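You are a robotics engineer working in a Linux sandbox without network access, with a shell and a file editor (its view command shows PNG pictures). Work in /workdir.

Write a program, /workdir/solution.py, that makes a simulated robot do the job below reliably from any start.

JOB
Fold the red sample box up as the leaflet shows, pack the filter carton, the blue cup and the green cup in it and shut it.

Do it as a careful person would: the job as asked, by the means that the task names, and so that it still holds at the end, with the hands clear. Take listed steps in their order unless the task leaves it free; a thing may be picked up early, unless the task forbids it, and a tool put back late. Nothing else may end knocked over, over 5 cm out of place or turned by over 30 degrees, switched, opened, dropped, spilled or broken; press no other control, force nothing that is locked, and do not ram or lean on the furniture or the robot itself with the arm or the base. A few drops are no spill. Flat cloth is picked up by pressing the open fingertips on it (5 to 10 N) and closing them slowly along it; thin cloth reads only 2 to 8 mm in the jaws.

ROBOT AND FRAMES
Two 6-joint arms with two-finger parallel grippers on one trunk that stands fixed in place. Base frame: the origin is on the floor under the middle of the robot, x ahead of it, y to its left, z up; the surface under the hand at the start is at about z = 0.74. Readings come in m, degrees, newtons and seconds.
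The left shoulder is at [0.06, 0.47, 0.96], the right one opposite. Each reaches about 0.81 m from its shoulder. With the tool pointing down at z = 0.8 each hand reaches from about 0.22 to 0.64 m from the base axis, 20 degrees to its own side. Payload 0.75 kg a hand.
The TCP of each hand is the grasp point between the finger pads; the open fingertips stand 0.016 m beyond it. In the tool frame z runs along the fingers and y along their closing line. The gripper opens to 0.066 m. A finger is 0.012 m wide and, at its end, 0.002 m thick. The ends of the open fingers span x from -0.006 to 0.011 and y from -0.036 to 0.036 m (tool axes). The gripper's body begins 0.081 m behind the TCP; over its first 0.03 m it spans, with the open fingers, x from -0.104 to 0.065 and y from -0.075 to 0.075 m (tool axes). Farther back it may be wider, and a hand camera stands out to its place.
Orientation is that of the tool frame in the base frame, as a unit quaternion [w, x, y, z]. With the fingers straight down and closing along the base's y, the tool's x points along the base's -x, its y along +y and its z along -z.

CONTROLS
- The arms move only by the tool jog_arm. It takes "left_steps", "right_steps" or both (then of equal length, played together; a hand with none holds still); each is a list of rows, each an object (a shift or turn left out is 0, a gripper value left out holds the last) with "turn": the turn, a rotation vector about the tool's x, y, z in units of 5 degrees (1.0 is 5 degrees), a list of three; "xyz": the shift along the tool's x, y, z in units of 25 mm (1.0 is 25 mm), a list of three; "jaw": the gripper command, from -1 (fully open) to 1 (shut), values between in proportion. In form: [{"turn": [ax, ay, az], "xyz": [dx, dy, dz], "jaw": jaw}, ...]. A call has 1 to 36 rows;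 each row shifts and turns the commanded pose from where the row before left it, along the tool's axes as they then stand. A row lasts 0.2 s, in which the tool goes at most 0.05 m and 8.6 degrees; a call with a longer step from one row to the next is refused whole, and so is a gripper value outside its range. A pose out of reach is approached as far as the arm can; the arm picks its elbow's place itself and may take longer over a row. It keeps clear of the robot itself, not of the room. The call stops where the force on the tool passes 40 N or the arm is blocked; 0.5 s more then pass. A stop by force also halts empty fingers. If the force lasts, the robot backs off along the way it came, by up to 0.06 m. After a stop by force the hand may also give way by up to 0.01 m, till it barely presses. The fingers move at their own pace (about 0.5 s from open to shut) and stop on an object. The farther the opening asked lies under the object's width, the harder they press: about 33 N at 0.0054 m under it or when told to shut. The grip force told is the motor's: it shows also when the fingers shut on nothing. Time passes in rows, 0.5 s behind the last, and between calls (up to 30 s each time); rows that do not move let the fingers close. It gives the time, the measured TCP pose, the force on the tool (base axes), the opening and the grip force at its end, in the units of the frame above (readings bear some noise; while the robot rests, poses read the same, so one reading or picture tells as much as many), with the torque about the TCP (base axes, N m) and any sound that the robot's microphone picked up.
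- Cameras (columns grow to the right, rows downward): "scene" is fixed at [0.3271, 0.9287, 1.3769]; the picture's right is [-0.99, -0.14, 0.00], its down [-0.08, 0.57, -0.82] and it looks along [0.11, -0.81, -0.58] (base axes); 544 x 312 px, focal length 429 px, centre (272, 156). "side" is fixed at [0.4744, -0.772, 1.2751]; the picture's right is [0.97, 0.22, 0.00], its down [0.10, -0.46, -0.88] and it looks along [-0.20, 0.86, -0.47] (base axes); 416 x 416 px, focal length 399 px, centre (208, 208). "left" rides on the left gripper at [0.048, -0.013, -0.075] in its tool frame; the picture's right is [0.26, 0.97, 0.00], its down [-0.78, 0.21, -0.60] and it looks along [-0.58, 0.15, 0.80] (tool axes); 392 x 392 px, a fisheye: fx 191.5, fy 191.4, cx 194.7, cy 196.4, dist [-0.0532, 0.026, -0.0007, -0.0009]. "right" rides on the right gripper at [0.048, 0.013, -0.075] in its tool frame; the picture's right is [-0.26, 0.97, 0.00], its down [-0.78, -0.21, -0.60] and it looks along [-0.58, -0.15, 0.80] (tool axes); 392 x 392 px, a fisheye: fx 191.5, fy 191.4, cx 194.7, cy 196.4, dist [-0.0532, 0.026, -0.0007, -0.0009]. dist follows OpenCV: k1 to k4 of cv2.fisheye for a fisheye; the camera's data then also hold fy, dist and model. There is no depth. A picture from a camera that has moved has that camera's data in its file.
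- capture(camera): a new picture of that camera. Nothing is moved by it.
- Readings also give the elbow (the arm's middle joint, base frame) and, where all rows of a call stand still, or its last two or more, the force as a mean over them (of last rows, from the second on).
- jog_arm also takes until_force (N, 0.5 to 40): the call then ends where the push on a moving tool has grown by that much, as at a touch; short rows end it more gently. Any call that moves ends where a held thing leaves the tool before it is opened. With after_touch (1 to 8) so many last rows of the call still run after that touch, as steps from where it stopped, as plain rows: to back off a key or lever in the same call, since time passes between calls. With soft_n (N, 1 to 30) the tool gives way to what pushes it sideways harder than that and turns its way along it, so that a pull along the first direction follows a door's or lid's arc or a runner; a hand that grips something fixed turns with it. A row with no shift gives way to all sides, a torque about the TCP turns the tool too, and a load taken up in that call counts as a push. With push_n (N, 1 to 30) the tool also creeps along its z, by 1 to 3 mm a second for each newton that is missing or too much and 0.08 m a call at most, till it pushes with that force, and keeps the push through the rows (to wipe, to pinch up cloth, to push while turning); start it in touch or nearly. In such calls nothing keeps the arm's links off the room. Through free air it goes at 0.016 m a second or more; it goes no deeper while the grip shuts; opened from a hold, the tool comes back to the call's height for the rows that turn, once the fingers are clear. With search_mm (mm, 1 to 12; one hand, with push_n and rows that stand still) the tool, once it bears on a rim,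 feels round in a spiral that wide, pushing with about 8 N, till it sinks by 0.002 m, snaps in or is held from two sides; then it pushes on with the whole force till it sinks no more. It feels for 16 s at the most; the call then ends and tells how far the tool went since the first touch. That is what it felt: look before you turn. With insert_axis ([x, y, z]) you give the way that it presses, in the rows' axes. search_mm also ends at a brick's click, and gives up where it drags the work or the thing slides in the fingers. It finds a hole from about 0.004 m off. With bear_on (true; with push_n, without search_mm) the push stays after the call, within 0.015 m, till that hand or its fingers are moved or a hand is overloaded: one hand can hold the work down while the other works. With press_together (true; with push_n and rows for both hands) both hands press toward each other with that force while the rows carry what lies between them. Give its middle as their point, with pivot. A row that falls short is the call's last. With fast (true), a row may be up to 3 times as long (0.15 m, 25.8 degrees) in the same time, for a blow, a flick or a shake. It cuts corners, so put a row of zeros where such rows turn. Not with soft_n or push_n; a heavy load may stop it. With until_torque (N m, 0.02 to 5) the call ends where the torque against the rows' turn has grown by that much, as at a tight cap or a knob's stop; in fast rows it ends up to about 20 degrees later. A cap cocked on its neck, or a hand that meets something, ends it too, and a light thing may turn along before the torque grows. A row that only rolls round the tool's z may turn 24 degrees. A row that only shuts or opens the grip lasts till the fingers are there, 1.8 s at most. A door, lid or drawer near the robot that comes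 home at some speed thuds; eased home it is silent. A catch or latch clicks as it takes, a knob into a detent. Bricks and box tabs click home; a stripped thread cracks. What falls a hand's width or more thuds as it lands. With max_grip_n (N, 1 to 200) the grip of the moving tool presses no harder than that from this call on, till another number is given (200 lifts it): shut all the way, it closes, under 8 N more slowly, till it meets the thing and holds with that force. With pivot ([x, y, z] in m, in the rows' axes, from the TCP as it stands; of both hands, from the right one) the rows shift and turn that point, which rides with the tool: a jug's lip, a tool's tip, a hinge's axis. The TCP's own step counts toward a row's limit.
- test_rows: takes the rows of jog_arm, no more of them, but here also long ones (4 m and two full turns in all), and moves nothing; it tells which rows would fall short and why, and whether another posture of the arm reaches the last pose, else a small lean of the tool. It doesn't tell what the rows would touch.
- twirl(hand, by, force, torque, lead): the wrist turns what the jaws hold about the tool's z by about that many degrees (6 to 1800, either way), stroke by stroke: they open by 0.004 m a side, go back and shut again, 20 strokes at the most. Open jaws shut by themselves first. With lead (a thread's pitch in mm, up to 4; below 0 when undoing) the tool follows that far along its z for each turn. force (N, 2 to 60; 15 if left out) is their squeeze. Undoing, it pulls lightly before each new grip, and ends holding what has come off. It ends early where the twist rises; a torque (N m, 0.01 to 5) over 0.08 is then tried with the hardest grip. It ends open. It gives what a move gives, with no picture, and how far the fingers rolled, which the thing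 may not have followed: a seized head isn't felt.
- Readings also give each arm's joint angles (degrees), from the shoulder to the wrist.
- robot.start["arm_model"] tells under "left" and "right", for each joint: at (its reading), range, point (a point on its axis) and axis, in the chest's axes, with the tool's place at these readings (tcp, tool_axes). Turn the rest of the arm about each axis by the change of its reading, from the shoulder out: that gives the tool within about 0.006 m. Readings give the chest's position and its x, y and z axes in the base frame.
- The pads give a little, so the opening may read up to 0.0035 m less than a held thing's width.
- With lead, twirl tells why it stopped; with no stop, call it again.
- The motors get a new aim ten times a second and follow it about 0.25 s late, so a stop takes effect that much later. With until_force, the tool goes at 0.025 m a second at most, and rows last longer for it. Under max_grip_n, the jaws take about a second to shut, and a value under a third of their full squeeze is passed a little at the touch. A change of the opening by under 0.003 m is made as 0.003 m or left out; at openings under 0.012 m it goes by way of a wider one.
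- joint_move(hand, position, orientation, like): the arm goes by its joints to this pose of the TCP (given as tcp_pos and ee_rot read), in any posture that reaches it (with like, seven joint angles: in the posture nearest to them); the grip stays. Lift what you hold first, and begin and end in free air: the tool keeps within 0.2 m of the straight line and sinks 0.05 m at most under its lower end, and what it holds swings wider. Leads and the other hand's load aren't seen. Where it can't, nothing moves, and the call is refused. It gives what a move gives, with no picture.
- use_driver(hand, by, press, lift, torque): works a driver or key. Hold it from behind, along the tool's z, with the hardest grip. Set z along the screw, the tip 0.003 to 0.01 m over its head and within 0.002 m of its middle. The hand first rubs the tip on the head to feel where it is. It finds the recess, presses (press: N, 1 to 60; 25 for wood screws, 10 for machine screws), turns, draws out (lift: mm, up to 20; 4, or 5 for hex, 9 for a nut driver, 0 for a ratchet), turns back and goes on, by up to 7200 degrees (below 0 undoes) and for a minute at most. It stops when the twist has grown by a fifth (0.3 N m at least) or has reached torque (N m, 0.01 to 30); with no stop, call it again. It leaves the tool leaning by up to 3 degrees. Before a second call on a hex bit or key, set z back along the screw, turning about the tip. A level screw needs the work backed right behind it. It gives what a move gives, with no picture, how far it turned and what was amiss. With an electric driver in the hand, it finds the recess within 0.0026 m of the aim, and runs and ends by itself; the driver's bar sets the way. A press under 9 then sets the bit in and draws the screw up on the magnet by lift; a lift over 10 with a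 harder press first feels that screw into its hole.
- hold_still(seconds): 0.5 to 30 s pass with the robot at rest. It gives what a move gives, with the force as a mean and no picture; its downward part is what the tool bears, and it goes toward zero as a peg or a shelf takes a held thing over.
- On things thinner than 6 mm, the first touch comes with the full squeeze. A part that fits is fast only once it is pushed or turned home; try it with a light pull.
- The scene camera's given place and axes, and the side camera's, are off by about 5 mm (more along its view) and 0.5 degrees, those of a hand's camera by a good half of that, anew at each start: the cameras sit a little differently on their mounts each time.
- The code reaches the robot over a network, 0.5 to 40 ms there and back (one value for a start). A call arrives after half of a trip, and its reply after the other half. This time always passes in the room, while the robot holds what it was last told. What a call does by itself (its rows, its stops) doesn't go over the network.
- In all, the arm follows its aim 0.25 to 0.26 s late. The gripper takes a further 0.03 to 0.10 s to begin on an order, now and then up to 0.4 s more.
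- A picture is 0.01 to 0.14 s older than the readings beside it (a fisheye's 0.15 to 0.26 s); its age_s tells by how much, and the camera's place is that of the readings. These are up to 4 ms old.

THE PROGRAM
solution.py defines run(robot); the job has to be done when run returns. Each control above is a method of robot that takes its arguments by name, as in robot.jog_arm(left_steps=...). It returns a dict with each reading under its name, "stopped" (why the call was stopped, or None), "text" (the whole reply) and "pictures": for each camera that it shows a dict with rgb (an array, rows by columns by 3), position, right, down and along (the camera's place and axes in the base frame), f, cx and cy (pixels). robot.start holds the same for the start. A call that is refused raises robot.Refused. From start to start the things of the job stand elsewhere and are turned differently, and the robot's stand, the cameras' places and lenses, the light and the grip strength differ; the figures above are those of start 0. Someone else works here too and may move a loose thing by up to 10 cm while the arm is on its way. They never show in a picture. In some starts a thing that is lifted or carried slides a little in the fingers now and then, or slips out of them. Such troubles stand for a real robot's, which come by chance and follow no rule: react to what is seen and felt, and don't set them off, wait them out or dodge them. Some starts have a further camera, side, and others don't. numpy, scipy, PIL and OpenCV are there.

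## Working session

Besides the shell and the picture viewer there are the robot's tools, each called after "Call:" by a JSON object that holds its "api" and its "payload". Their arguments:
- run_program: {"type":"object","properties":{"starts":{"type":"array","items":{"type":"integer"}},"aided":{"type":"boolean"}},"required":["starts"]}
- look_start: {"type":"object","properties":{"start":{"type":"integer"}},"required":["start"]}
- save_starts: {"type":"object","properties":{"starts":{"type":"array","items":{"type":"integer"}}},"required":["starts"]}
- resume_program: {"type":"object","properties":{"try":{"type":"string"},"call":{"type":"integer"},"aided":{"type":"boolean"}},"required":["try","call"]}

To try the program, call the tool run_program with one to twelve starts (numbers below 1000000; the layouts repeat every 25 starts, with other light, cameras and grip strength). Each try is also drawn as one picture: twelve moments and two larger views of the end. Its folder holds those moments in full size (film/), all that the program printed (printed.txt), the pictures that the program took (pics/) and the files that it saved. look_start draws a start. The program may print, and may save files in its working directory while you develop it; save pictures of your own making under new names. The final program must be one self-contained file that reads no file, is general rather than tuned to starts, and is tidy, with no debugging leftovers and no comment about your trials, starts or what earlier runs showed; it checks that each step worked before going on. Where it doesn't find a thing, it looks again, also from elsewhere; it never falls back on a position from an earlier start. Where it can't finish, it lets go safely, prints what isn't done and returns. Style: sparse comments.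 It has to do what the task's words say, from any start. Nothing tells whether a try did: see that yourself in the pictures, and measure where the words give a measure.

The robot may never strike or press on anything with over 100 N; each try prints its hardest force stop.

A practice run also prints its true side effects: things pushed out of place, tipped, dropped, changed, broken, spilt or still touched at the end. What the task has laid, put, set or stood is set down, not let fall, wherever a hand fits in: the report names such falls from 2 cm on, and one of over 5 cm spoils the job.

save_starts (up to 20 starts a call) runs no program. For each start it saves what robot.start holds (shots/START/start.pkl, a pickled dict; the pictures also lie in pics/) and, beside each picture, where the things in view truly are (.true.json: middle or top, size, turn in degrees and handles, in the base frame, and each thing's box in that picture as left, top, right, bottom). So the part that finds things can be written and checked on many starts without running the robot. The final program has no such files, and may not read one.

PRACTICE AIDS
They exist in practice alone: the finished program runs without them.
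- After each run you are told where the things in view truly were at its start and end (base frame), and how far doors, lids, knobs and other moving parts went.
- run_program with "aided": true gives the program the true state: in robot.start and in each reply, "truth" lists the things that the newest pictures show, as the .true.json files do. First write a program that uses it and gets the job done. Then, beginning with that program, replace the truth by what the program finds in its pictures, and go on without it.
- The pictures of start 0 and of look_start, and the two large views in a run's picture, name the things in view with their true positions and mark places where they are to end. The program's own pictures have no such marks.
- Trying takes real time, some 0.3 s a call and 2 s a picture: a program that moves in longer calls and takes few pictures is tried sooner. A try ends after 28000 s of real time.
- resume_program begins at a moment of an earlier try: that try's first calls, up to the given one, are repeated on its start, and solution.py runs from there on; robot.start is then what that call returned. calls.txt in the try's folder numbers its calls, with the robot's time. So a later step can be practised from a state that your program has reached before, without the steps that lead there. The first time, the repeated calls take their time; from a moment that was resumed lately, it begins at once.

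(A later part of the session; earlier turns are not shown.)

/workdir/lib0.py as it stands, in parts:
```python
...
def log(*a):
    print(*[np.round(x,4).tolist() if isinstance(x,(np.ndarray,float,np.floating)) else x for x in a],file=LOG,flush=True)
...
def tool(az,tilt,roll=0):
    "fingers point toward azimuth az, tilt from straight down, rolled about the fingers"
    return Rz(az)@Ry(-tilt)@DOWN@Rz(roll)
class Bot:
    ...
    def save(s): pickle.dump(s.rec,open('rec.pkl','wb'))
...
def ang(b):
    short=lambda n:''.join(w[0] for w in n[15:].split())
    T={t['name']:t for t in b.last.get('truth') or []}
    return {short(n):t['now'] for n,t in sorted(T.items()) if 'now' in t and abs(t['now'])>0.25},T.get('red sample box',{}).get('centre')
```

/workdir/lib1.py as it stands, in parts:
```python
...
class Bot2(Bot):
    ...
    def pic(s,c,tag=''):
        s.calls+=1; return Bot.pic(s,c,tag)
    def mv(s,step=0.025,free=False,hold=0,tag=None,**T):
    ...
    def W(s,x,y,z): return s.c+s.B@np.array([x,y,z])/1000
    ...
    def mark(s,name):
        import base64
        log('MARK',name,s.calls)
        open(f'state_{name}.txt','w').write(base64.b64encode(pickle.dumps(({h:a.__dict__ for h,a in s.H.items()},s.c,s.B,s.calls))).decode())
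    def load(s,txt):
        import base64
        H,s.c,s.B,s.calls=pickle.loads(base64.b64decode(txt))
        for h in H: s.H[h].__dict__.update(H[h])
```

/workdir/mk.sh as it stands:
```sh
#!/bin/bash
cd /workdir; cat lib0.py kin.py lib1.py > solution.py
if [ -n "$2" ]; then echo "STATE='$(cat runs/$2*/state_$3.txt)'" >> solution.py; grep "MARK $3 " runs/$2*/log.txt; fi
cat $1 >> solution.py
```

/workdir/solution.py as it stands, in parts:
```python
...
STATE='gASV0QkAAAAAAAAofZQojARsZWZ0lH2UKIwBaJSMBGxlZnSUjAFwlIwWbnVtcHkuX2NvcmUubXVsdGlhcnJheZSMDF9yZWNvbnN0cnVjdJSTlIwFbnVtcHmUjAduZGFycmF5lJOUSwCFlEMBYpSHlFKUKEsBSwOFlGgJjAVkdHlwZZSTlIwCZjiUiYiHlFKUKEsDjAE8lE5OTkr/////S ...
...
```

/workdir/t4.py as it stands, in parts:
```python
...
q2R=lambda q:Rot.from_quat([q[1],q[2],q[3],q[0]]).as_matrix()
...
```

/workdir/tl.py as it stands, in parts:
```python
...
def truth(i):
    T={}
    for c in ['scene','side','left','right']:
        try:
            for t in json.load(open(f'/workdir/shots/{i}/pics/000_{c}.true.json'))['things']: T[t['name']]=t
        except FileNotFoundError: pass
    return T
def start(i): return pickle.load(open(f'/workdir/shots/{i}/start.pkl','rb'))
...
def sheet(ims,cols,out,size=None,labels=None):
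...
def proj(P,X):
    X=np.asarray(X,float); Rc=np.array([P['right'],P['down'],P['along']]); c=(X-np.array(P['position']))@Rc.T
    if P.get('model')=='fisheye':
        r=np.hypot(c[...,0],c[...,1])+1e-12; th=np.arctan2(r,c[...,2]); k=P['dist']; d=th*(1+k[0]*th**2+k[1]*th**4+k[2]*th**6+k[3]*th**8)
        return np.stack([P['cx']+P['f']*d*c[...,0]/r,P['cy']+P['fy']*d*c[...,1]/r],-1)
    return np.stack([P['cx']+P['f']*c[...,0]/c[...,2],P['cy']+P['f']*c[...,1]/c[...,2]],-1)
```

```bash
cd /workdir; cat t4.py; python3 -c "
from tl import *
from lib0 import q2R
for i in range(20):
    T=truth(i); s=start(i); b=T['red sample box']
    st=[t for n,t in T.items() if 'leaflet' in n or 'stand' in n]
    P=s['pictures']['left']; R=q2R(s['left_ee_rot']); m=R.T@(np.array(P['position'])-s['left_tcp_pos'])
    print(i,b['centre'][:2],b['yaw']+90,[(T[k]['centre'][:2]) for k in ('filter carton','blue cup','green cup') if k in T],[(t['centre'][:2],t['yaw']) for t in st],(m*1000).round(1),(R.T@P['along']).round(2),round(P['f']),np.round(s['left_tcp_pos'],2),np.round(s['right_tcp_pos'],2))
print([n for n in truth(0)]); print(start(0).keys()); print(start(0)['pictures']['left'].keys())
"
```

```text
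from t2 import *; from kin import *
from scipy.optimize import least_squares
np.set_printoptions(suppress=True,linewidth=200,precision=1)
q2R=lambda q:Rot.from_quat([q[1],q[2],q[3],q[0]]).as_matrix()
c,a=frame(truth(2)); R=[r for r in rec('runs/003_start2') if 'pic' in r]
def grav(h,q):
    J=lambda pt:jac(h,q,np.array(pt))
    A=rz(q[0]); u=A[:,0]; s=sh(h); e=s+A@ry(q[1]+KINK)[:,2]*UP; F=A@ry(q[1]+q[2]); w=e+F[:,2]*FORE; p,Rt=fk(h,q)
    G=F@rz(q[3]); ax=[np.array([0,0,1.]),A[:,1],A[:,1],F[:,2],G[:,1],Rt[:,2]]; o=[s,s,e,w,w,w]
    M=[(0.8,(s+e)/2+0*u,1),(0.75,(e+w)/2,2),(0.75,w+Rt@[-0.01,0,0.09],5)]
    return np.array([sum(np.cross(x-o[j],[0,0,-9.8*m])@ax[j] for m,x,k in M if j<=k) for j in range(6)])
for h in ('left','right'):
    D=[]
    for r in R:
        if r['cam']!=h: continue
        x,m,n=fit(r['pic'],c,a); Q=moved(r['pic'],x); P=r['pic']
        p=np.array(r['last'][h+'_tcp_pos']);Rt=q2R(r['last'][h+'_ee_rot']); q=ik(h,p,Rt)
        Rc=np.array([P['right'],P['down'],P['along']]).T
        D.append(dict(q=q,pc=Q['position'],Rc=np.array([Q['right'],Q['down'],Q['along']]).T,mp=Rt.T@(P['position']-p),mR=Rt.T@Rc,g=grav(h,q),m=m,tau=jac(h,q).T@np.r_[r['last'][h+'_force'],r['last'][h+'_moment']]))
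    def res(x,mode):
        o=[]
        for d in D:
            dq=x[:6].copy()
            if 'g' in mode: dq=dq+x[18:24]*d['g']
            if 'b' in mode: dq=dq+x[24:30]*np.tanh(d['g']/0.05)
            if 'f' in mode: dq=dq+x[30:36]*d['tau']
            p,Rt=fk(h,d['q']+dq)
            if 'B' in mode:
                Rb=Rot.from_rotvec(x[15:18]).as_matrix(); p=Rb@(p-sh(h))+sh(h)+x[12:15]; Rt=Rb@Rt
            elif 't' in mode: p=p+x[12:15]
            pc=p+Rt@(d['mp']+x[6:9]); Rc=Rt@Rot.from_rotvec(x[9:12]).as_matrix()@d['mR']
            o.append(np.r_[(pc-d['pc'])*1000,np.degrees(Rot.from_matrix(Rc@d['Rc'].T).as_rotvec())*3])
        return np.r_[np.ravel(o),x[:6]/0.05,x[6:9]/0.003,x[9:12]/0.006,x[12:15]/0.02,x[15:18]/0.02,x[18:]/0.02]
    for mode in ('','t','B','g','gb','tg','tgf','Bgbf'):
        s=least_squares(res,np.zeros(36),args=(mode,),loss='soft_l1'); r=s.fun[:6*len(D)].reshape(-1,6); x=s.x
        print(h,mode.ljust(4),'rms',np.sqrt((r**2).mean(0)),'dq',np.degrees(x[:6]),'mount',x[6:9]*1000,np.degrees(x[9:12]),'base',x[12:15]*1000,*(['g',np.degrees(x[18:24])] if 'g' in mode else []),*(['b',np.degrees(x[24:30])] if 'b' in mode else []))
0 [0.307, 0.032] -1.0 [[0.534, 0.264], [0.424, -0.156], [0.298, -0.23]] [] [ 48.1 -13.  -74.9] [-0.58  0.15  0.8 ] 192 [0.42 0.22 0.98] [ 0.27 -0.1   1.07]
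1 [0.368, -0.151] 32.0 [[0.369, 0.102], [0.602, -0.297], [0.466, -0.361]] [] [ 48.  -12.3 -75. ] [-0.58  0.15  0.8 ] 192 [ 0.29 -0.    1.  ] [ 0.39 -0.34  1.02]
2 [0.388, -0.023] 5.0 [[0.5, 0.246], [0.348, -0.228], [0.498, -0.216]] [] [ 48.1 -13.3 -74.8] [-0.58  0.15  0.8 ] 192 [0.34 0.09 1.04] [ 0.44 -0.26  1.  ]
3 [0.283, -0.197] 8.0 [[0.348, 0.09], [0.477, -0.387], [0.372, -0.392]] [] [ 47.9 -12.9 -74.9] [-0.58  0.15  0.8 ] 192 [ 0.28 -0.05  0.94] [ 0.33 -0.35  1.04]
4 [0.345, -0.085] 13.0 [[0.541, 0.202], [0.375, -0.293], [0.551, -0.228]] [] [ 47.9 -13.3 -74.8] [-0.58  0.15  0.8 ] 192 [0.28 0.07 1.05] [ 0.4  -0.34  1.06]
5 [0.314, -0.082] -3.0 [[0.392, 0.245], [0.278, -0.294], [0.506, -0.28]] [] [ 48.  -12.6 -74.7] [-0.58  0.15  0.8 ] 192 [0.28 0.05 1.06] [ 0.44 -0.35  1.02]
6 [0.328, -0.009] 6.0 [[0.422, 0.2], [0.359, -0.197], [0.5, -0.237]] [] [ 48.1 -13.5 -74.8] [-0.58  0.16  0.8 ] 192 [0.4  0.11 0.96] [ 0.36 -0.21  1.05]
7 [0.358, -0.106] -8.0 [[0.352, 0.176], [0.311, -0.347], [0.459, -0.377]] [] [ 48.5 -12.5 -74.7] [-0.58  0.15  0.8 ] 192 [0.35 0.01 0.97] [ 0.33 -0.37  1.06]
8 [0.328, -0.089] -5.0 [[0.333, 0.151], [0.324, -0.28], [0.378, -0.363]] [] [ 48.  -12.5 -74.8] [-0.58  0.15  0.8 ] 192 [0.29 0.01 1.04] [ 0.29 -0.35  1.05]
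9 [0.351, -0.117] 5.0 [[0.356, 0.235], [0.556, -0.301], [0.346, -0.327]] [] [ 48.5 -12.2 -74.9] [-0.58  0.15  0.8 ] 192 [ 0.35 -0.    0.98] [ 0.43 -0.36  0.99]
10 [0.333, -0.099] -13.0 [[0.437, 0.104], [0.299, -0.312], [0.478, -0.443]] [] [ 48.5 -12.7 -74.8] [-0.58  0.15  0.8 ] 192 [ 0.29 -0.01  0.94] [ 0.32 -0.37  1.06]
11 [0.35, -0.018] -4.0 [[0.524, 0.239], [0.42, -0.37], [0.538, -0.252]] [] [ 48.7 -12.6 -75. ] [-0.58  0.15  0.8 ] 192 [0.28 0.08 1.07] [ 0.35 -0.23  1.04]
12 [0.273, -0.142] 17.0 [[0.328, 0.147], [0.498, -0.306], [0.382, -0.339]] [] [ 48.1 -12.  -75.1] [-0.57  0.15  0.8 ] 192 [ 0.29 -0.03  0.98] [ 0.32 -0.42  1.04]
13 [0.293, -0.046] -3.0 [[0.366, 0.231], [0.408, -0.249], [0.336, -0.307]] [] [ 48.6 -13.2 -74.9] [-0.58  0.15  0.8 ] 192 [0.34 0.08 0.98] [ 0.42 -0.36  1.  ]
14 [0.312, 0.016] 30.0 [[0.391, 0.333], [0.534, -0.142], [0.4, -0.311]] [] [ 48.5 -13.1 -75. ] [-0.58  0.15  0.8 ] 192 [0.33 0.12 1.  ] [ 0.36 -0.21  1.02]
15 [0.324, -0.195] 2.0 [[0.332, 0.134], [0.357, -0.458], [0.274, -0.422]] [] [ 47.9 -12.9 -74.8] [-0.58  0.15  0.8 ] 192 [ 0.29 -0.03  0.94] [ 0.35 -0.41  1.03]
16 [0.33, -0.122] 9.0 [[0.444, 0.082], [0.31, -0.314], [0.435, -0.364]] [] [ 47.5 -12.7 -74.9] [-0.58  0.15  0.8 ] 192 [0.35 0.03 1.  ] [ 0.33 -0.33  1.06]
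17 [0.287, -0.014] -37.0 [[0.304, 0.258], [0.313, -0.257], [0.386, -0.293]] [] [ 48.4 -12.5 -74.7] [-0.58  0.15  0.8 ] 192 [0.35 0.06 1.  ] [ 0.41 -0.25  0.97]
18 [0.366, -0.175] -3.0 [[0.568, 0.049], [0.299, -0.4], [0.56, -0.389]] [] [ 48.  -12.5 -74.7] [-0.58  0.15  0.8 ] 192 [ 0.29 -0.02  0.94] [ 0.29 -0.36  1.02]
19 [0.318, -0.126] 5.0 [[0.31, 0.127], [0.265, -0.326], [0.383, -0.316]] [] [ 47.9 -12.4 -74.8] [-0.58  0.15  0.8 ] 192 [ 0.29 -0.03  0.94] [ 0.37 -0.36  0.97]
['red sample box', 'filter carton', 'red sample box inside', 'blue cup', 'green cup', 'red sample box left back ear', 'red sample box left lid wing', 'red sample box left side', 'red sample box back wall', 'red sample box lid', 'red sample box left front ear', 'red sample box right side', 'red sample box right front ear', 'red sample box lid flap', 'red sample box right back ear', 'red sample box front wall']
dict_keys(['stopped', 'text', 'time_s', 'left_tcp_pos', 'left_ee_rot', 'left_force', 'left_moment', 'left_gripper_width', 'left_gripper_force', 'left_joint angles', 'left_elbow', 'right_tcp_pos', 'right_ee_rot', 'right_force', 'right_moment', 'right_gripper_width', 'right_gripper_force', 'right_joint angles', 'right_elbow', 'chest position', 'chest axes', 'pictures', 'arm_model'])
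dict_keys(['position', 'right', 'down', 'along', 'f', 'cx', 'cy', 'fy', 'dist', 'model', 'age_s', 'rgb'])
```

View /workdir/runs/012_start2/film.png

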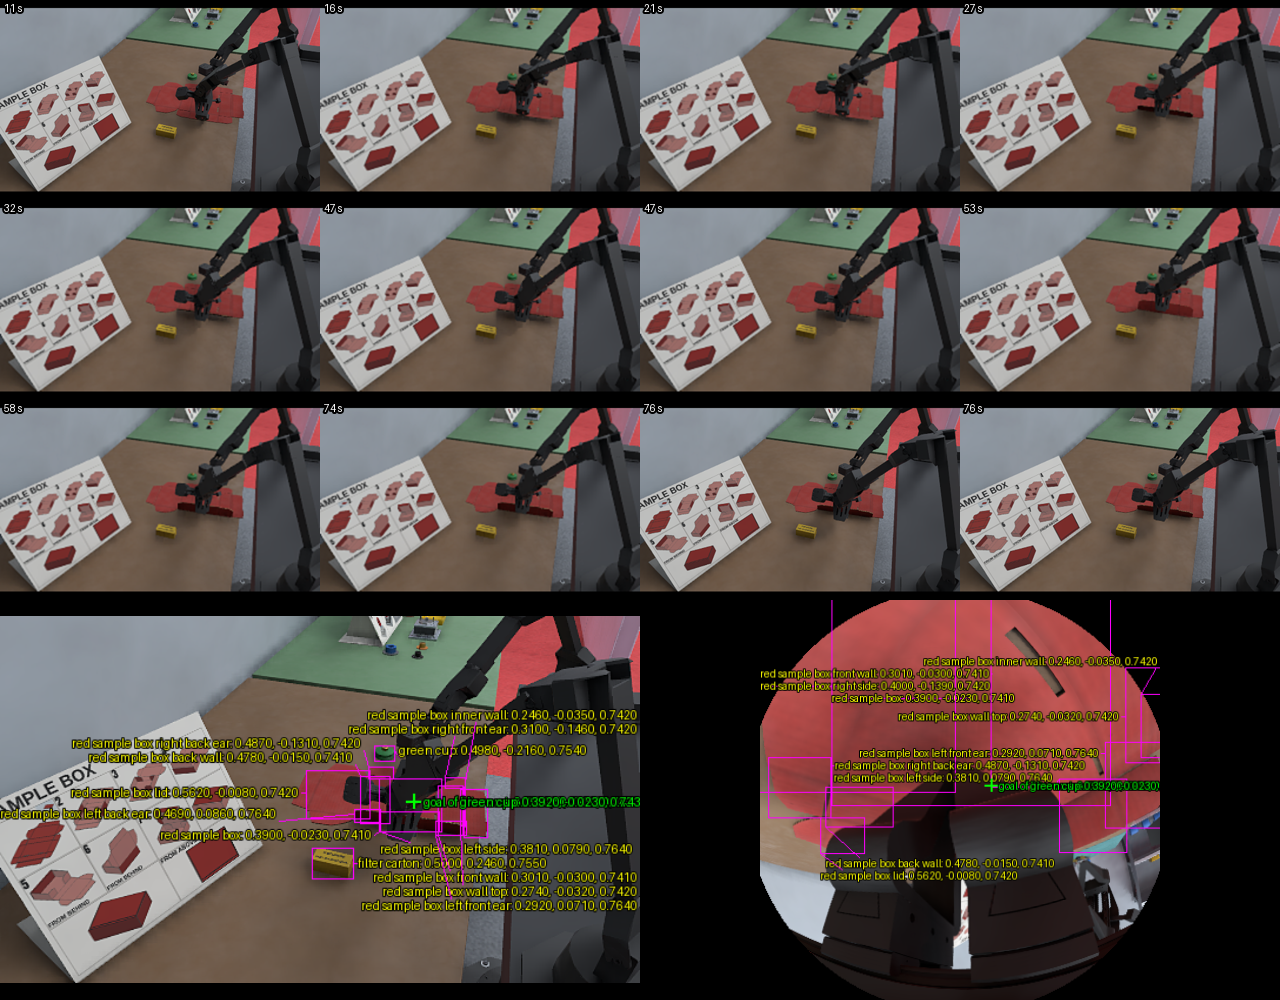

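```bash
cd /workdir; cat > t5.py <<'E'
from tl import *
xs=np.arange(0.9,0.1,-0.003); ys=np.arange(0.6,-0.55,-0.003); gy,gx=np.meshgrid(ys,xs); X=np.stack([gx,gy,gx*0+.741],-1)
ims=[]
for i in range(20):
    s=start(i); acc=[]
    for c in ('scene','side','left','right'):
        P=s['pictures'][c]; u=proj(P,X).astype(np.float32); im=cv2.remap(P['rgb'],u[...,0],u[...,1],cv2.INTER_LINEAR).astype(float)
        im[((X-P['position'])@P['along'])<0]=0
        acc.append(im)
    acc=np.array(acc); w=(acc.max(-1,keepdims=True)>75)*np.array([1,1,3,3])[:,None,None,None]+1e-3
    im=((acc*w).sum(0)/w.sum(0)).astype(np.uint8)
    for x in (.2,.3,.4,.5,.6,.7,.8): cv2.line(im,(0,int((0.9-x)/.003)),(10,int((0.9-x)/.003)),(255,255,0))
    for y in (-.4,-.2,0,.2,.4): cv2.line(im,(int((.6-y)/.003),0),(int((.6-y)/.003),10),(255,255,0))
    ims.append(im)
sheet(ims,4,'v/a.png',labels=range(20))
E
python3 t5.py
```

```text
(no output)
```

View /workdir/v/a.png

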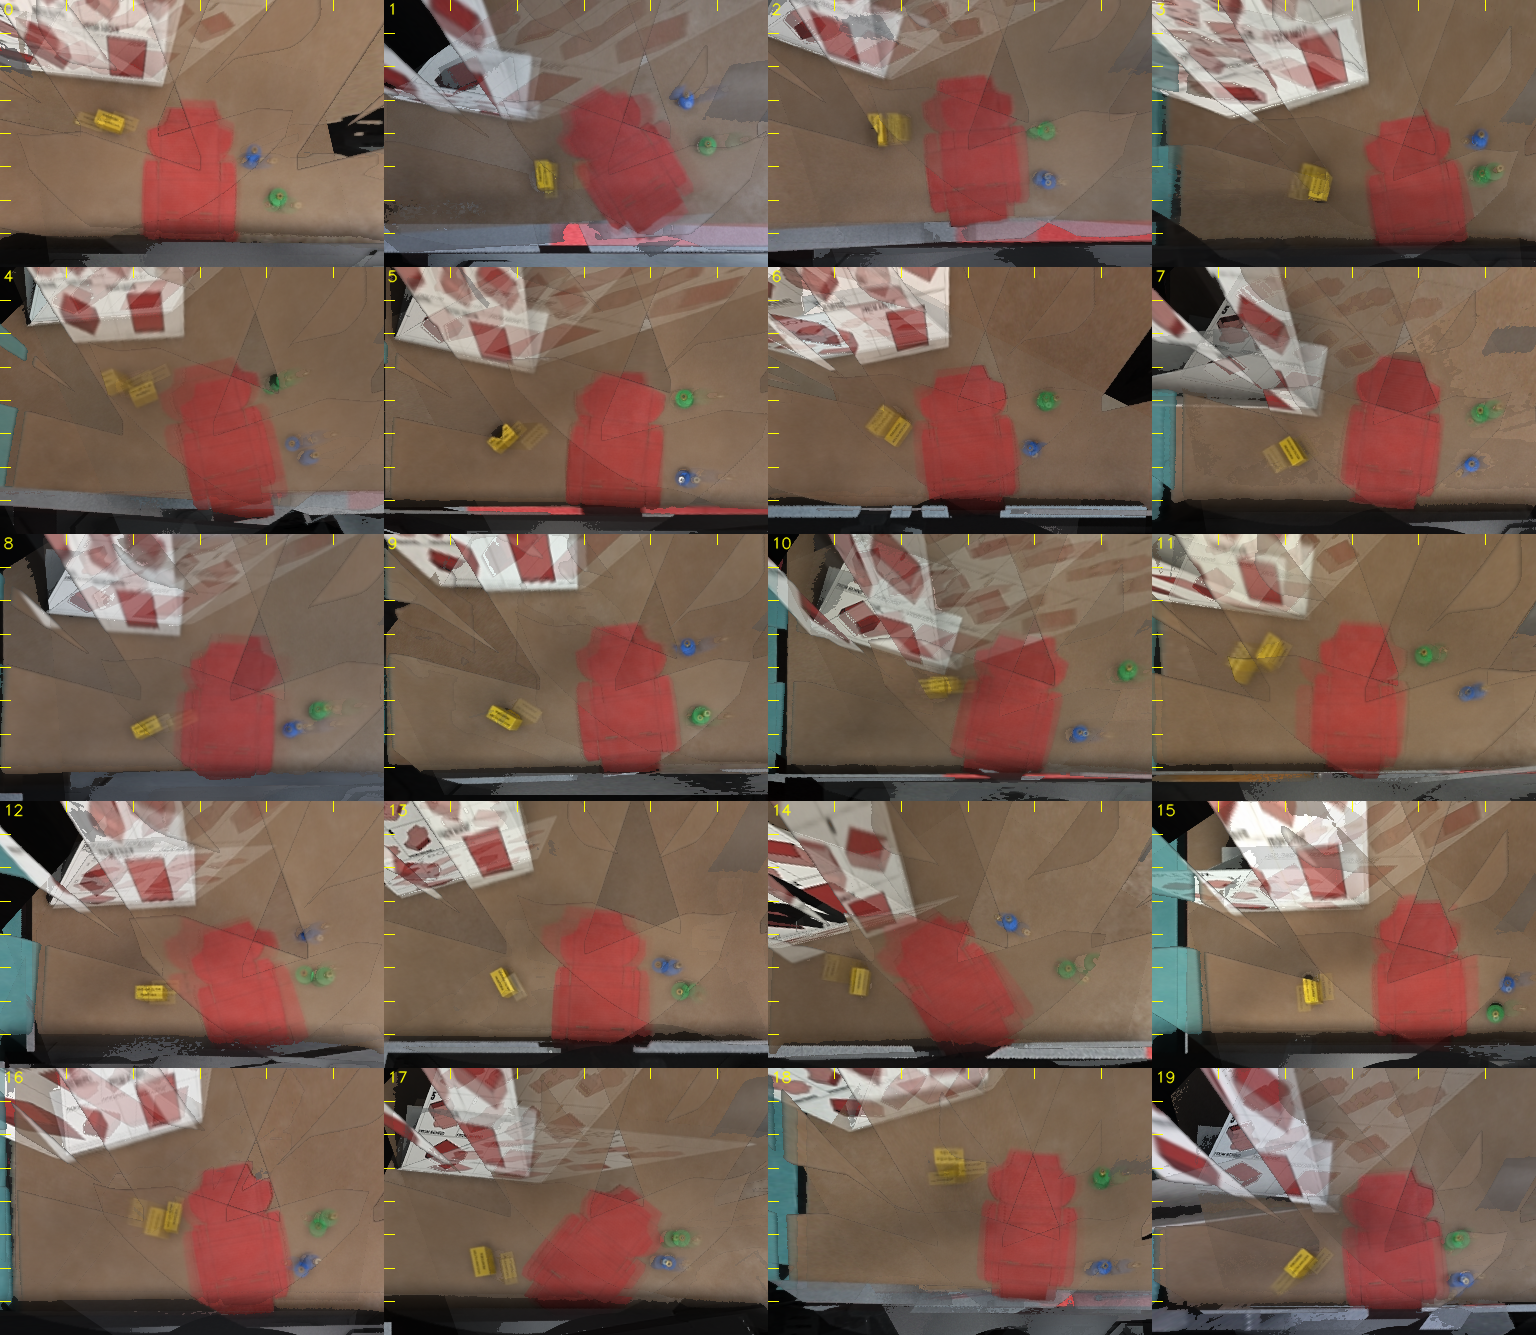

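```bash
cd /workdir
cat > e7.py <<'E'
def run(robot):
    b=Bot2(robot); b.load(STATE); L,R=b.H['left'],b.H['right']; W=b.W
    RL=tool(-85,35,-90)
    def P(d,r=38,off=2.5):
        t=np.radians(d); return W(0,91.2+r*np.cos(t)+off*np.sin(t),1.5+r*np.sin(t)-off*np.cos(t))
    L.jaw=1; b.mv(left=(W(0,175,60),RL),hold=3,tag='shut')
    p,Rm=L.aim; L.pt=np.array([0.004,0,0.016])
    b.mv(left=(W(0,130,35),RL),tag='pre',step=.01)
    for top,wait in ((150,0),(165,0),(180,0),(180,0),(180,10),(195,0)):
        b.mv(left=[(P(d),RL) for d in np.linspace(70,top,12)],tag=top,step=.01)
        if top>=180: b.mv(left=(P(top),RL,[0,0,-10]),tag='press')
        b.pic('left',top)
        if wait: b.calls+=1; b.last=robot.hold_still(seconds=wait); log('wait',ang(b))
        b.mv(left=[(P(d),RL) for d in np.linspace(top,60,12)],tag='back',step=.01)
    b.calls+=1; b.last=robot.hold_still(seconds=30); log('wait',ang(b))
    b.pic('left'); b.pic('scene'); b.pic('right'); b.mark('side')
    b.save()
E
./mk.sh e7.py 012 side
```

```text
MARK side 43
```

Call:
{"api": "resume_program", "payload": {"try": "012_start2", "call": 43, "aided": true}}

```text
start 2: the program ran to its end; ended at 161 s after 29 calls; force stops 1, the hardest at 40 N; side effects: sample box is still touched; picture: runs/013_start2/film.png
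truly, at the start (base frame, m): red sample box middle [0.388, -0.023, 0.741], turned -85.0 degrees; filter carton middle [0.5, 0.246, 0.755], turned 0.0 degrees; red sample box inside top [0.39, -0.023, 0.743], turned -85.0 degrees; blue cup middle [0.348, -0.228, 0.756], turned -110.0 degrees; green cup middle [0.498, -0.216, 0.754], turned 70.0 degrees; red sample box right side middle [0.399, -0.139, 0.741], turned to 0.0 degrees (shut 90.0, open 0.0); red sample box left side middle [0.378, 0.093, 0.741], turned to 0.0 degrees (shut 90.0, open 0.0); red sample box right back ear middle [0.486, -0.131, 0.741], turned to 0.0 degrees (shut 90.0, open 0.0); red sample box left front ear middle [0.289, 0.085, 0.741], turned to -0.0 degrees (shut 90.0, open 0.0); red sample box right front ear middle [0.309, -0.146, 0.741], turned to -0.0 degrees (shut 90.0, open 0.0); red sample box front wall middle [0.3, -0.031, 0.741], turned to -0.0 degrees (shut 90.0, open 0.0); red sample box left back ear middle [0.466, 0.1, 0.741], turned to 0.0 degrees (shut 90.0, open 0.0); red sample box wall top middle [0.272, -0.033, 0.741], turned to -0.0 degrees (shut 90.0, open 0.0); red sample box right lid wing middle [0.572, -0.112, 0.741], turned to 0.0 degrees (shut 90.0, open 0.0); red sample box inner wall middle [0.245, -0.035, 0.741], turned to -0.0 degrees (shut 90.0, open 0.0); red sample box back wall middle [0.477, -0.015, 0.741], turned to -0.0 degrees (shut 90.0, open 0.0)
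truly, at the end (base frame, m): red sample box middle [0.402, -0.062, 0.741], turned -83.0 degrees; filter carton middle [0.5, 0.246, 0.755], turned 0.0 degrees; red sample box inside top [0.403, -0.061, 0.743], turned -83.0 degrees; blue cup middle [0.348, -0.228, 0.756], turned -110.0 degrees; green cup middle [0.498, -0.216, 0.754], turned 70.0 degrees; red sample box left side middle [0.39, 0.035, 0.766], turned to 77.5 degrees (shut 90.0, open 0.0); red sample box front wall middle [0.313, -0.072, 0.742], turned to 0.1 degrees (shut 90.0, open 0.0); red sample box back wall middle [0.49, -0.051, 0.741], turned to 0.0 degrees (shut 90.0, open 0.0); red sample box left back ear middle [0.478, 0.046, 0.765], turned to -2.1 degrees (shut 90.0, open 0.0); red sample box left front ear middle [0.301, 0.025, 0.765], turned to -2.1 degrees (shut 90.0, open 0.0); red sample box right side middle [0.415, -0.177, 0.742], turned to 0.2 degrees (shut 90.0, open 0.0); red sample box wall top middle [0.286, -0.075, 0.742], turned to -0.1 degrees (shut 90.0, open 0.0); red sample box inner wall middle [0.258, -0.078, 0.742], turned to -0.0 degrees (shut 90.0, open 0.0); red sample box right front ear middle [0.326, -0.187, 0.742], turned to 0.0 degrees (shut 90.0, open 0.0); red sample box right back ear middle [0.503, -0.167, 0.742], turned to 0.1 degrees (shut 90.0, open 0.0); red sample box lid middle [0.573, -0.042, 0.741], turned to -0.0 degrees (shut 90.0, open 0.0)
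truly, parts that move: red sample box right side turns from 90 (shut) to 0 (open) degrees: 0 at the start, 0 to 0.3 on the way, 0.2 at the end; red sample box left side turns from 90 (shut) to 0 (open) degrees: 0 at the start, 0 to 140.9 on the way, 77.5 at the end; red sample box right back ear turns from 90 (shut) to 0 (open) degrees: 0 at the start, 0 to 0.1 on the way, 0.1 at the end; red sample box left front ear turns from 90 (shut) to 0 (open) degrees: -0 at the start, -14.5 to -0 on the way, -2.1 at the end; red sample box right front ear turns from 90 (shut) to 0 (open) degrees: -0 at the start, -0 to 0.1 on the way, 0 at the end; red sample box front wall turns from 90 (shut) to 0 (open) degrees: -0 at the start, -0 to 0.3 on the way, 0.1 at the end; red sample box left back ear turns from 90 (shut) to 0 (open) degrees: 0 at the start, -14.5 to 0.1 on the way, -2.1 at the end; red sample box wall top turns from 90 (shut) to 0 (open) degrees: -0 at the start, -0.1 to -0 on the way, -0.1 at the end
```

```bash
cd /workdir; ./L
```

```text
shut l aim [-0.0, 175.0, 60.0] is [1.0, 172.6, 60.5] F [-0.7, 0.1, -6.2] w 0.0 {'ls': 65.3} [0.39, -0.023, 0.741] 
pre l aim [0.0, 130.0, 35.0] is [-0.8, 128.8, 34.4] F [-6.1, 5.5, 4.6] w 0.0 {'ls': 65.3} [0.39, -0.023, 0.741] 
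150 l aim [-0.0, 59.5, 22.7] is [5.5, 61.4, 24.8] F [-12.1, 15.7, 12.2] w 0.0 {'lbe': -10.2, 'lfe': -10.2, 'ls': 140.7} [0.391, -0.023, 0.741] 
back l aim [-0.0, 112.4, 33.2] is [0.0, 109.9, 33.1] F [9.4, -6.8, -6.4] w 0.0 {'lbe': -1.2, 'lfe': -1.2, 'ls': 72.7} [0.391, -0.023, 0.741] 
STOP stopped in row 12 (right hand): the force on the tool passed its limit at 40 N (the readings are from after the stop); the commanded pose is now the measured one
165 l aim [6.6, 58.6, 24.3] is [6.6, 58.6, 24.3] F [5.9, -5.4, -1.7] w 0.0 {'fw': 0.3, 'lbe': -14.5, 'lfe': -14.5, 'ls': 140.9, 'rs': 0.3} [0.394, -0.027, 0.741] 
back l aim [-0.0, 112.4, 33.2] is [-2.1, 112.9, 33.0] F [10.0, -7.4, -7.4] w 0.0 {'lbe': -2.2, 'lfe': -2.2, 'ls': 77.5, 'rs': 0.3} [0.394, -0.028, 0.741] 
180 l aim [0.0, 53.2, 4.0] is [-1.4, 56.1, 2.9] F [-6.1, 7.8, 6.3] w 0.0 {'lbe': -2.2, 'lfe': -2.2, 'ls': 79.1, 'rs': 0.3} [0.401, -0.06, 0.741] 
press l aim [0.0, 53.2, 4.0] is [-1.5, 55.9, -0.6] F [-4.3, 6.0, 10.3] w 0.0 {'lbe': -2.2, 'lfe': -2.2, 'ls': 77.6, 'rs': 0.3} [0.401, -0.061, 0.741] 
back l aim [-0.0, 112.4, 33.2] is [-1.0, 113.1, 33.8] F [9.6, -7.0, -7.6] w 0.0 {'lbe': -2.2, 'lfe': -2.2, 'ls': 77.5, 'rs': 0.3} [0.401, -0.061, 0.741] 
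180 l aim [0.0, 53.2, 4.0] is [-2.7, 55.2, 2.1] F [-6.6, 7.1, 6.5] w 0.0 {'lbe': -2.2, 'lfe': -2.2, 'ls': 77.9, 'rs': 0.3} [0.401, -0.061, 0.741] 
press l aim [0.0, 53.2, 4.0] is [-2.6, 55.7, -0.5] F [-7.3, 8.0, 13.4] w 0.0 {'lbe': -2.2, 'lfe': -2.2, 'ls': 77.5, 'rs': 0.3} [0.401, -0.061, 0.741] 
back l aim [-0.0, 112.4, 33.2] is [-0.9, 113.0, 32.8] F [8.9, -7.9, -6.8] w 0.0 {'lbe': -2.2, 'lfe': -2.2, 'ls': 77.5, 'rs': 0.3} [0.401, -0.061, 0.741] 
180 l aim [0.0, 53.2, 4.0] is [-2.7, 56.0, 2.1] F [-6.8, 7.3, 6.3] w 0.0 {'lbe': -2.2, 'lfe': -2.2, 'ls': 77.5, 'rs': 0.3} [0.401, -0.061, 0.741] 
press l aim [0.0, 53.2, 4.0] is [-3.0, 56.5, -0.5] F [-7.3, 7.9, 11.8] w 0.0 {'lbe': -2.2, 'lfe': -2.2, 'ls': 77.5, 'rs': 0.3} [0.401, -0.061, 0.741] 
wait ({'lbe': -2.2, 'lfe': -2.2, 'ls': 77.5, 'rs': 0.3}, [0.401, -0.061, 0.741])
back l aim [-0.0, 112.4, 33.2] is [-2.0, 113.7, 33.4] F [8.0, -6.5, -8.3] w 0.0 {'lbe': -2.2, 'lfe': -2.2, 'ls': 77.5, 'rs': 0.3} [0.401, -0.061, 0.741] 
195 l aim [0.0, 53.8, -5.9] is [-2.0, 54.0, -0.5] F [-11.8, 14.5, 16.7] w 0.0 {'lbe': -2.2, 'lfe': -2.2, 'ls': 77.9, 'rs': 0.3} [0.401, -0.062, 0.742] 
press l aim [0.0, 53.8, -5.9] is [-1.7, 53.6, -0.6] F [-13.4, 17.4, 27.0] w 0.0 {'lbe': -2.2, 'lfe': -2.2, 'ls': 77.8, 'rs': 0.3} [0.402, -0.062, 0.742] 
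back l aim [-0.0, 112.4, 33.2] is [-2.2, 112.2, 32.6] F [9.2, -7.5, -7.0] w 0.0 {'lbe': -2.1, 'lfe': -2.2, 'ls': 77.5, 'rs': 0.3} [0.402, -0.062, 0.741] 
wait ({'lbe': -2.1, 'lfe': -2.1, 'ls': 77.5}, [0.402, -0.062, 0.741])
MARK side 72
```

```bash
cd /workdir; cat > e7.py <<'E'
def run(robot):
    b=Bot2(robot); b.load(STATE); L,R=b.H['left'],b.H['right']; W=b.W
    RL=tool(-85,35,-90)
    def P(d,r=38,off=2.5):
        t=np.radians(d); return W(0,91.2+r*np.cos(t)+off*np.sin(t),1.5+r*np.sin(t)-off*np.cos(t))
    L.jaw=1; b.mv(left=(W(0,175,60),RL),hold=3)
    p,Rm=L.aim; L.pt=np.array([0.004,0,0.016])
    b.mv(left=(W(0,130,35),RL),step=.01)
    for top,wait in ((138,0),(138,0),(138,0),(138,0),(138,10),(138,30),(146,0),(146,0),(146,10),(146,30),(146,0)):
        b.mv(left=[(P(d),RL) for d in np.linspace(70,top,6)],tag=top,step=.01)
        if wait: b.calls+=1; b.last=robot.hold_still(seconds=wait); log('wait',ang(b))
        b.mv(left=[(P(d),RL) for d in np.linspace(top,60,6)],step=.01); log('    rest',ang(b))
    b.calls+=1; b.last=robot.hold_still(seconds=30); log('wait',ang(b))
    for top in (60,45,30,15):
        b.mv(left=[(W(0,125,70),RL),(P(110,40,-5),RL)],step=.01)
        b.mv(left=[(P(d,40,-5),RL) for d in np.linspace(110,top,6)],step=.01,tag=top)
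        b.mv(left=[(P(d,40,-5),RL) for d in np.linspace(top,110,6)],step=.01); log('    rest',ang(b))
        break
    b.save()
E
./mk.sh e7.py 012 side
```

```text
MARK side 43
```

Call:
{"api": "resume_program", "payload": {"try": "012_start2", "call": 43, "aided": true}}

```text
start 2: the program ran to its end; ended at 252 s after 32 calls; force stops 0; side effects: sample box is still touched; sample box left side is still touched; picture: runs/014_start2/film.png
truly, at the start (base frame, m): red sample box middle [0.388, -0.023, 0.741], turned -85.0 degrees; filter carton middle [0.5, 0.246, 0.755], turned 0.0 degrees; red sample box inside top [0.39, -0.023, 0.743], turned -85.0 degrees; blue cup middle [0.348, -0.228, 0.756], turned -110.0 degrees; green cup middle [0.498, -0.216, 0.754], turned 70.0 degrees; red sample box right side middle [0.399, -0.139, 0.741], turned to 0.0 degrees (shut 90.0, open 0.0); red sample box left side middle [0.378, 0.093, 0.741], turned to 0.0 degrees (shut 90.0, open 0.0); red sample box right back ear middle [0.486, -0.131, 0.741], turned to 0.0 degrees (shut 90.0, open 0.0); red sample box left front ear middle [0.289, 0.085, 0.741], turned to -0.0 degrees (shut 90.0, open 0.0); red sample box right front ear middle [0.309, -0.146, 0.741], turned to -0.0 degrees (shut 90.0, open 0.0); red sample box front wall middle [0.3, -0.031, 0.741], turned to -0.0 degrees (shut 90.0, open 0.0); red sample box left back ear middle [0.466, 0.1, 0.741], turned to 0.0 degrees (shut 90.0, open 0.0); red sample box wall top middle [0.272, -0.033, 0.741], turned to -0.0 degrees (shut 90.0, open 0.0); red sample box right lid wing middle [0.572, -0.112, 0.741], turned to 0.0 degrees (shut 90.0, open 0.0); red sample box inner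 wall middle [0.245, -0.035, 0.741], turned to -0.0 degrees (shut 90.0, open 0.0); red sample box back wall middle [0.477, -0.015, 0.741], turned to -0.0 degrees (shut 90.0, open 0.0)
truly, at the end (base frame, m): red sample box middle [0.393, -0.024, 0.741], turned -86.0 degrees; filter carton middle [0.5, 0.246, 0.755], turned 0.0 degrees; red sample box inside top [0.394, -0.024, 0.743], turned -86.0 degrees; blue cup middle [0.348, -0.228, 0.756], turned -110.0 degrees; green cup middle [0.498, -0.216, 0.754], turned 70.0 degrees; red sample box left side middle [0.387, 0.057, 0.764], turned to 114.5 degrees (shut 90.0, open 0.0); red sample box right side middle [0.401, -0.14, 0.742], turned to 0.1 degrees (shut 90.0, open 0.0); red sample box left back ear middle [0.475, 0.064, 0.764], turned to -0.9 degrees (shut 90.0, open 0.0); red sample box back wall middle [0.481, -0.018, 0.741], turned to 0.1 degrees (shut 90.0, open 0.0); red sample box left front ear middle [0.297, 0.051, 0.764], turned to -0.9 degrees (shut 90.0, open 0.0); red sample box front wall middle [0.304, -0.031, 0.742], turned to 0.0 degrees (shut 90.0, open 0.0); red sample box right back ear middle [0.489, -0.133, 0.742], turned to 0.1 degrees (shut 90.0, open 0.0); red sample box right front ear middle [0.311, -0.147, 0.742], turned to -0.0 degrees (shut 90.0, open 0.0); red sample box wall top middle [0.276, -0.033, 0.742], turned to -0.0 degrees (shut 90.0, open 0.0); red sample box inner wall middle [0.249, -0.035, 0.742], turned to -0.0 degrees (shut 90.0, open 0.0); red sample box lid middle [0.564, -0.012, 0.742], turned to -0.1 degrees (shut 90.0, open 0.0)
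truly, parts that move: red sample box right side turns from 90 (shut) to 0 (open) degrees: 0 at the start, 0 to 0.1 on the way, 0.1 at the end; red sample box left side turns from 90 (shut) to 0 (open) degrees: 0 at the start, 0 to 140.4 on the way, 114.5 at the end; red sample box right back ear turns from 90 (shut) to 0 (open) degrees: 0 at the start, 0 to 0.1 on the way, 0.1 at the end; red sample box left front ear turns from 90 (shut) to 0 (open) degrees: -0 at the start, -12.2 to -0 on the way, -0.9 at the end; red sample box right front ear turns from 90 (shut) to 0 (open) degrees: -0 at the start, -0 to -0 on the way, -0 at the end; red sample box front wall turns from 90 (shut) to 0 (open) degrees: -0 at the start, -0 to -0 on the way, 0 at the end; red sample box left back ear turns from 90 (shut) to 0 (open) degrees: 0 at the start, -12.2 to 0 on the way, -0.9 at the end; red sample box wall top turns from 90 (shut) to 0 (open) degrees: -0 at the start, -0 to -0 on the way, -0 at the end
```

```bash
cd /workdir; ./L | sed 's/ w 0.0//; s/\[0.3[0-9]*, -0.0[0-9]*, 0.741\]//'
```

```text
138 l aim [0.0, 64.6, 28.8] is [3.6, 66.2, 27.2] F [-7.0, 9.3, 5.5] {'ls': 133.8}  
    rest ({'ls': 69.5}, )
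138 l aim [0.0, 64.6, 28.8] is [2.5, 66.8, 27.8] F [-7.1, 8.9, 5.6] {'ls': 132.9}  
    rest ({'ls': 71.9}, )
138 l aim [0.0, 64.6, 28.8] is [1.5, 66.0, 28.3] F [-7.9, 9.6, 5.9] {'ls': 133.5}  
    rest ({'ls': 73.8}, )
138 l aim [0.0, 64.6, 28.8] is [3.2, 66.3, 27.1] F [-8.7, 10.5, 6.8] {'lbe': -0.3, 'lfe': -0.3, 'ls': 134.5}  
    rest ({'lbe': -1.2, 'lfe': -1.2, 'ls': 75.4}, )
138 l aim [0.0, 64.6, 28.8] is [3.0, 66.4, 28.3] F [-6.1, 8.9, 5.9] {'lbe': -1.2, 'lfe': -1.2, 'ls': 133.0}  
wait ({'lbe': -1.1, 'lfe': -1.2, 'ls': 134.8}, )
    rest ({'lbe': -1.2, 'lfe': -1.2, 'ls': 79.8}, )
138 l aim [0.0, 64.6, 28.8] is [2.2, 66.0, 26.2] F [-8.5, 11.4, 7.0] {'lbe': -1.5, 'lfe': -1.5, 'ls': 135.3}  
wait ({'lbe': -5.9, 'lfe': -5.9, 'ls': 137.4}, )
    rest ({'lbe': -0.8, 'lfe': -0.8, 'ls': 81.8}, )
146 l aim [0.0, 61.1, 24.8] is [3.6, 62.8, 25.6] F [-9.0, 12.7, 10.7] {'lbe': -6.4, 'lfe': -6.4, 'ls': 138.6}  
    rest ({'lbe': -0.5, 'lfe': -0.5, 'ls': 82.1}, )
146 l aim [0.0, 61.1, 24.8] is [2.8, 62.2, 25.8] F [-10.6, 14.6, 10.6] {'lbe': -6.6, 'lfe': -6.6, 'ls': 139.0}  
    rest ({'lbe': -0.4, 'lfe': -0.4, 'ls': 82.4}, )
146 l aim [0.0, 61.1, 24.8] is [3.7, 63.2, 25.3] F [-11.6, 13.0, 9.7] {'lbe': -5.9, 'lfe': -5.9, 'ls': 138.5}  
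wait ({'lbe': -12.2, 'lfe': -12.2, 'ls': 140.4}, )
    rest ({'lbe': -0.6, 'lfe': -0.6, 'ls': 83.6}, )
146 l aim [0.0, 61.1, 24.8] is [5.1, 63.0, 26.1] F [-8.6, 11.2, 9.3] {'lbe': -4.7, 'lfe': -4.7, 'ls': 137.7}  
wait ({'lbe': -12.1, 'lfe': -12.1, 'ls': 140.4}, )
    rest ({'lbe': -0.7, 'lfe': -0.6, 'ls': 83.6}, )
146 l aim [0.0, 61.1, 24.8] is [4.5, 62.6, 26.8] F [-9.0, 11.9, 7.8] {'lbe': -2.8, 'lfe': -2.8, 'ls': 136.4}  
    rest ({'lbe': -0.9, 'lfe': -0.9, 'ls': 83.6}, )
wait ({'lbe': -0.9, 'lfe': -0.9, 'ls': 83.6}, )
60 l aim [-0.0, 106.9, 38.6] is [1.4, 100.2, 47.8] F [6.2, -4.3, 2.4] {'lbe': -0.9, 'lfe': -0.9, 'ls': 73.5}  
    rest ({'lbe': -0.9, 'lfe': -0.9, 'ls': 114.5}, )
```

```bash
cd /workdir
cat > t6.py <<'E'
from tl import *
from lib0 import q2R
ims=[]
for h in ('left','right'):
  for i in range(0,3):
    s=start(i); P=s['pictures'][h]; R=q2R(s[h+'_ee_rot']); p=np.array(s[h+'_tcp_pos'])
    im=cv2.resize((255*(P['rgb']/255.)**0.6).astype(np.uint8)[100:392,:],None,fx=1.5,fy=1.5,interpolation=cv2.INTER_CUBIC)
    for x in (-1,11):
        for y in (-33,33,-35,35):
            u=(proj(P,p+R@np.array([x,y,16])/1000)-[0,100]+.5)*1.5-.5; cv2.circle(im,tuple(np.round(u).astype(int).tolist()),1,(0,255,0),-1)
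    ims.append(im)
sheet(ims,3,'v/a.png')
for i in range(4):
    s=start(i); P=s['pictures']['left']; print(P['position'],P['right'],P['f'],P['cx'],P['cy'],P['dist'],s['left_tcp_pos'],s['left_ee_rot'],s['left_gripper_width'])
print(start(0)['arm_model']['left'])
E
python3 t6.py
```

```text
[0.3707 0.2055 1.0529] [-0.2538  0.9672  0.0129] 191.5 194.7 196.4 [-0.0532  0.026  -0.0007 -0.0009] [0.4178, 0.2192, 0.9775] [-0.007, 0.001, 1.0, 0.005] 0.066
[ 0.2399 -0.016   1.0709] [-0.251   0.9678  0.0159] 191.5 194.7 196.4 [-0.0532  0.026  -0.0007 -0.0009] [0.2874, -0.0029, 0.9957] [-0.004, 0.003, 1.0, 0.007] 0.066
[0.2932 0.0769 1.1109] [-0.2514  0.9678  0.0168] 191.5 194.7 196.4 [-0.0532  0.026  -0.0007 -0.0009] [0.3406, 0.091, 1.0358] [-0.005, 0.003, 1.0, 0.007] 0.0659
[ 0.2363 -0.061   1.0178] [-0.2515  0.9677  0.0196] 191.5 194.7 196.4 [-0.0532  0.026  -0.0007 -0.0009] [0.2837, -0.0469, 0.9428] [-0.004, 0.002, 1.0, 0.009] 0.0661
{'at': [35.01, 17.1, 0.0, 82.89, 0.03, 81.03, 34.81], 'range': [[-175.0, 175.0], [-104.0, 70.0], [0.0, 0.0], [2.0, 178.0], [-175.0, 175.0], [-105.0, 126.0], [-175.0, 175.0]], 'point': [[0.06, 0.47, -0.048], [0.06, 0.47, 0.0], [0.06, 0.47, 0.0], [0.1789, 0.3867, 0.2692], [0.3402, 0.2737, 0.2345], [0.4209, 0.2172, 0.2172], [0.4193, 0.2183, 0.1124]], 'axis': [[0.0, 0.0, -1.0], [0.5737, 0.8191, 0.0], [0.0, 0.0, 0.0], [0.5737, 0.8191, 0.0], [-0.8066, 0.565, 0.1735], [0.5736, 0.8191, -0.0006], [0.015, -0.0098, 0.9998]], 'slides': [False, False, False, False, False, False, False], 'tcp': [0.4179, 0.2192, 0.0175], 'tool_axes': [[-0.9999, 0.0025, 0.0142], [0.0026, 0.9999, 0.0098], [-0.0142, 0.0098, -0.9999]]}
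```

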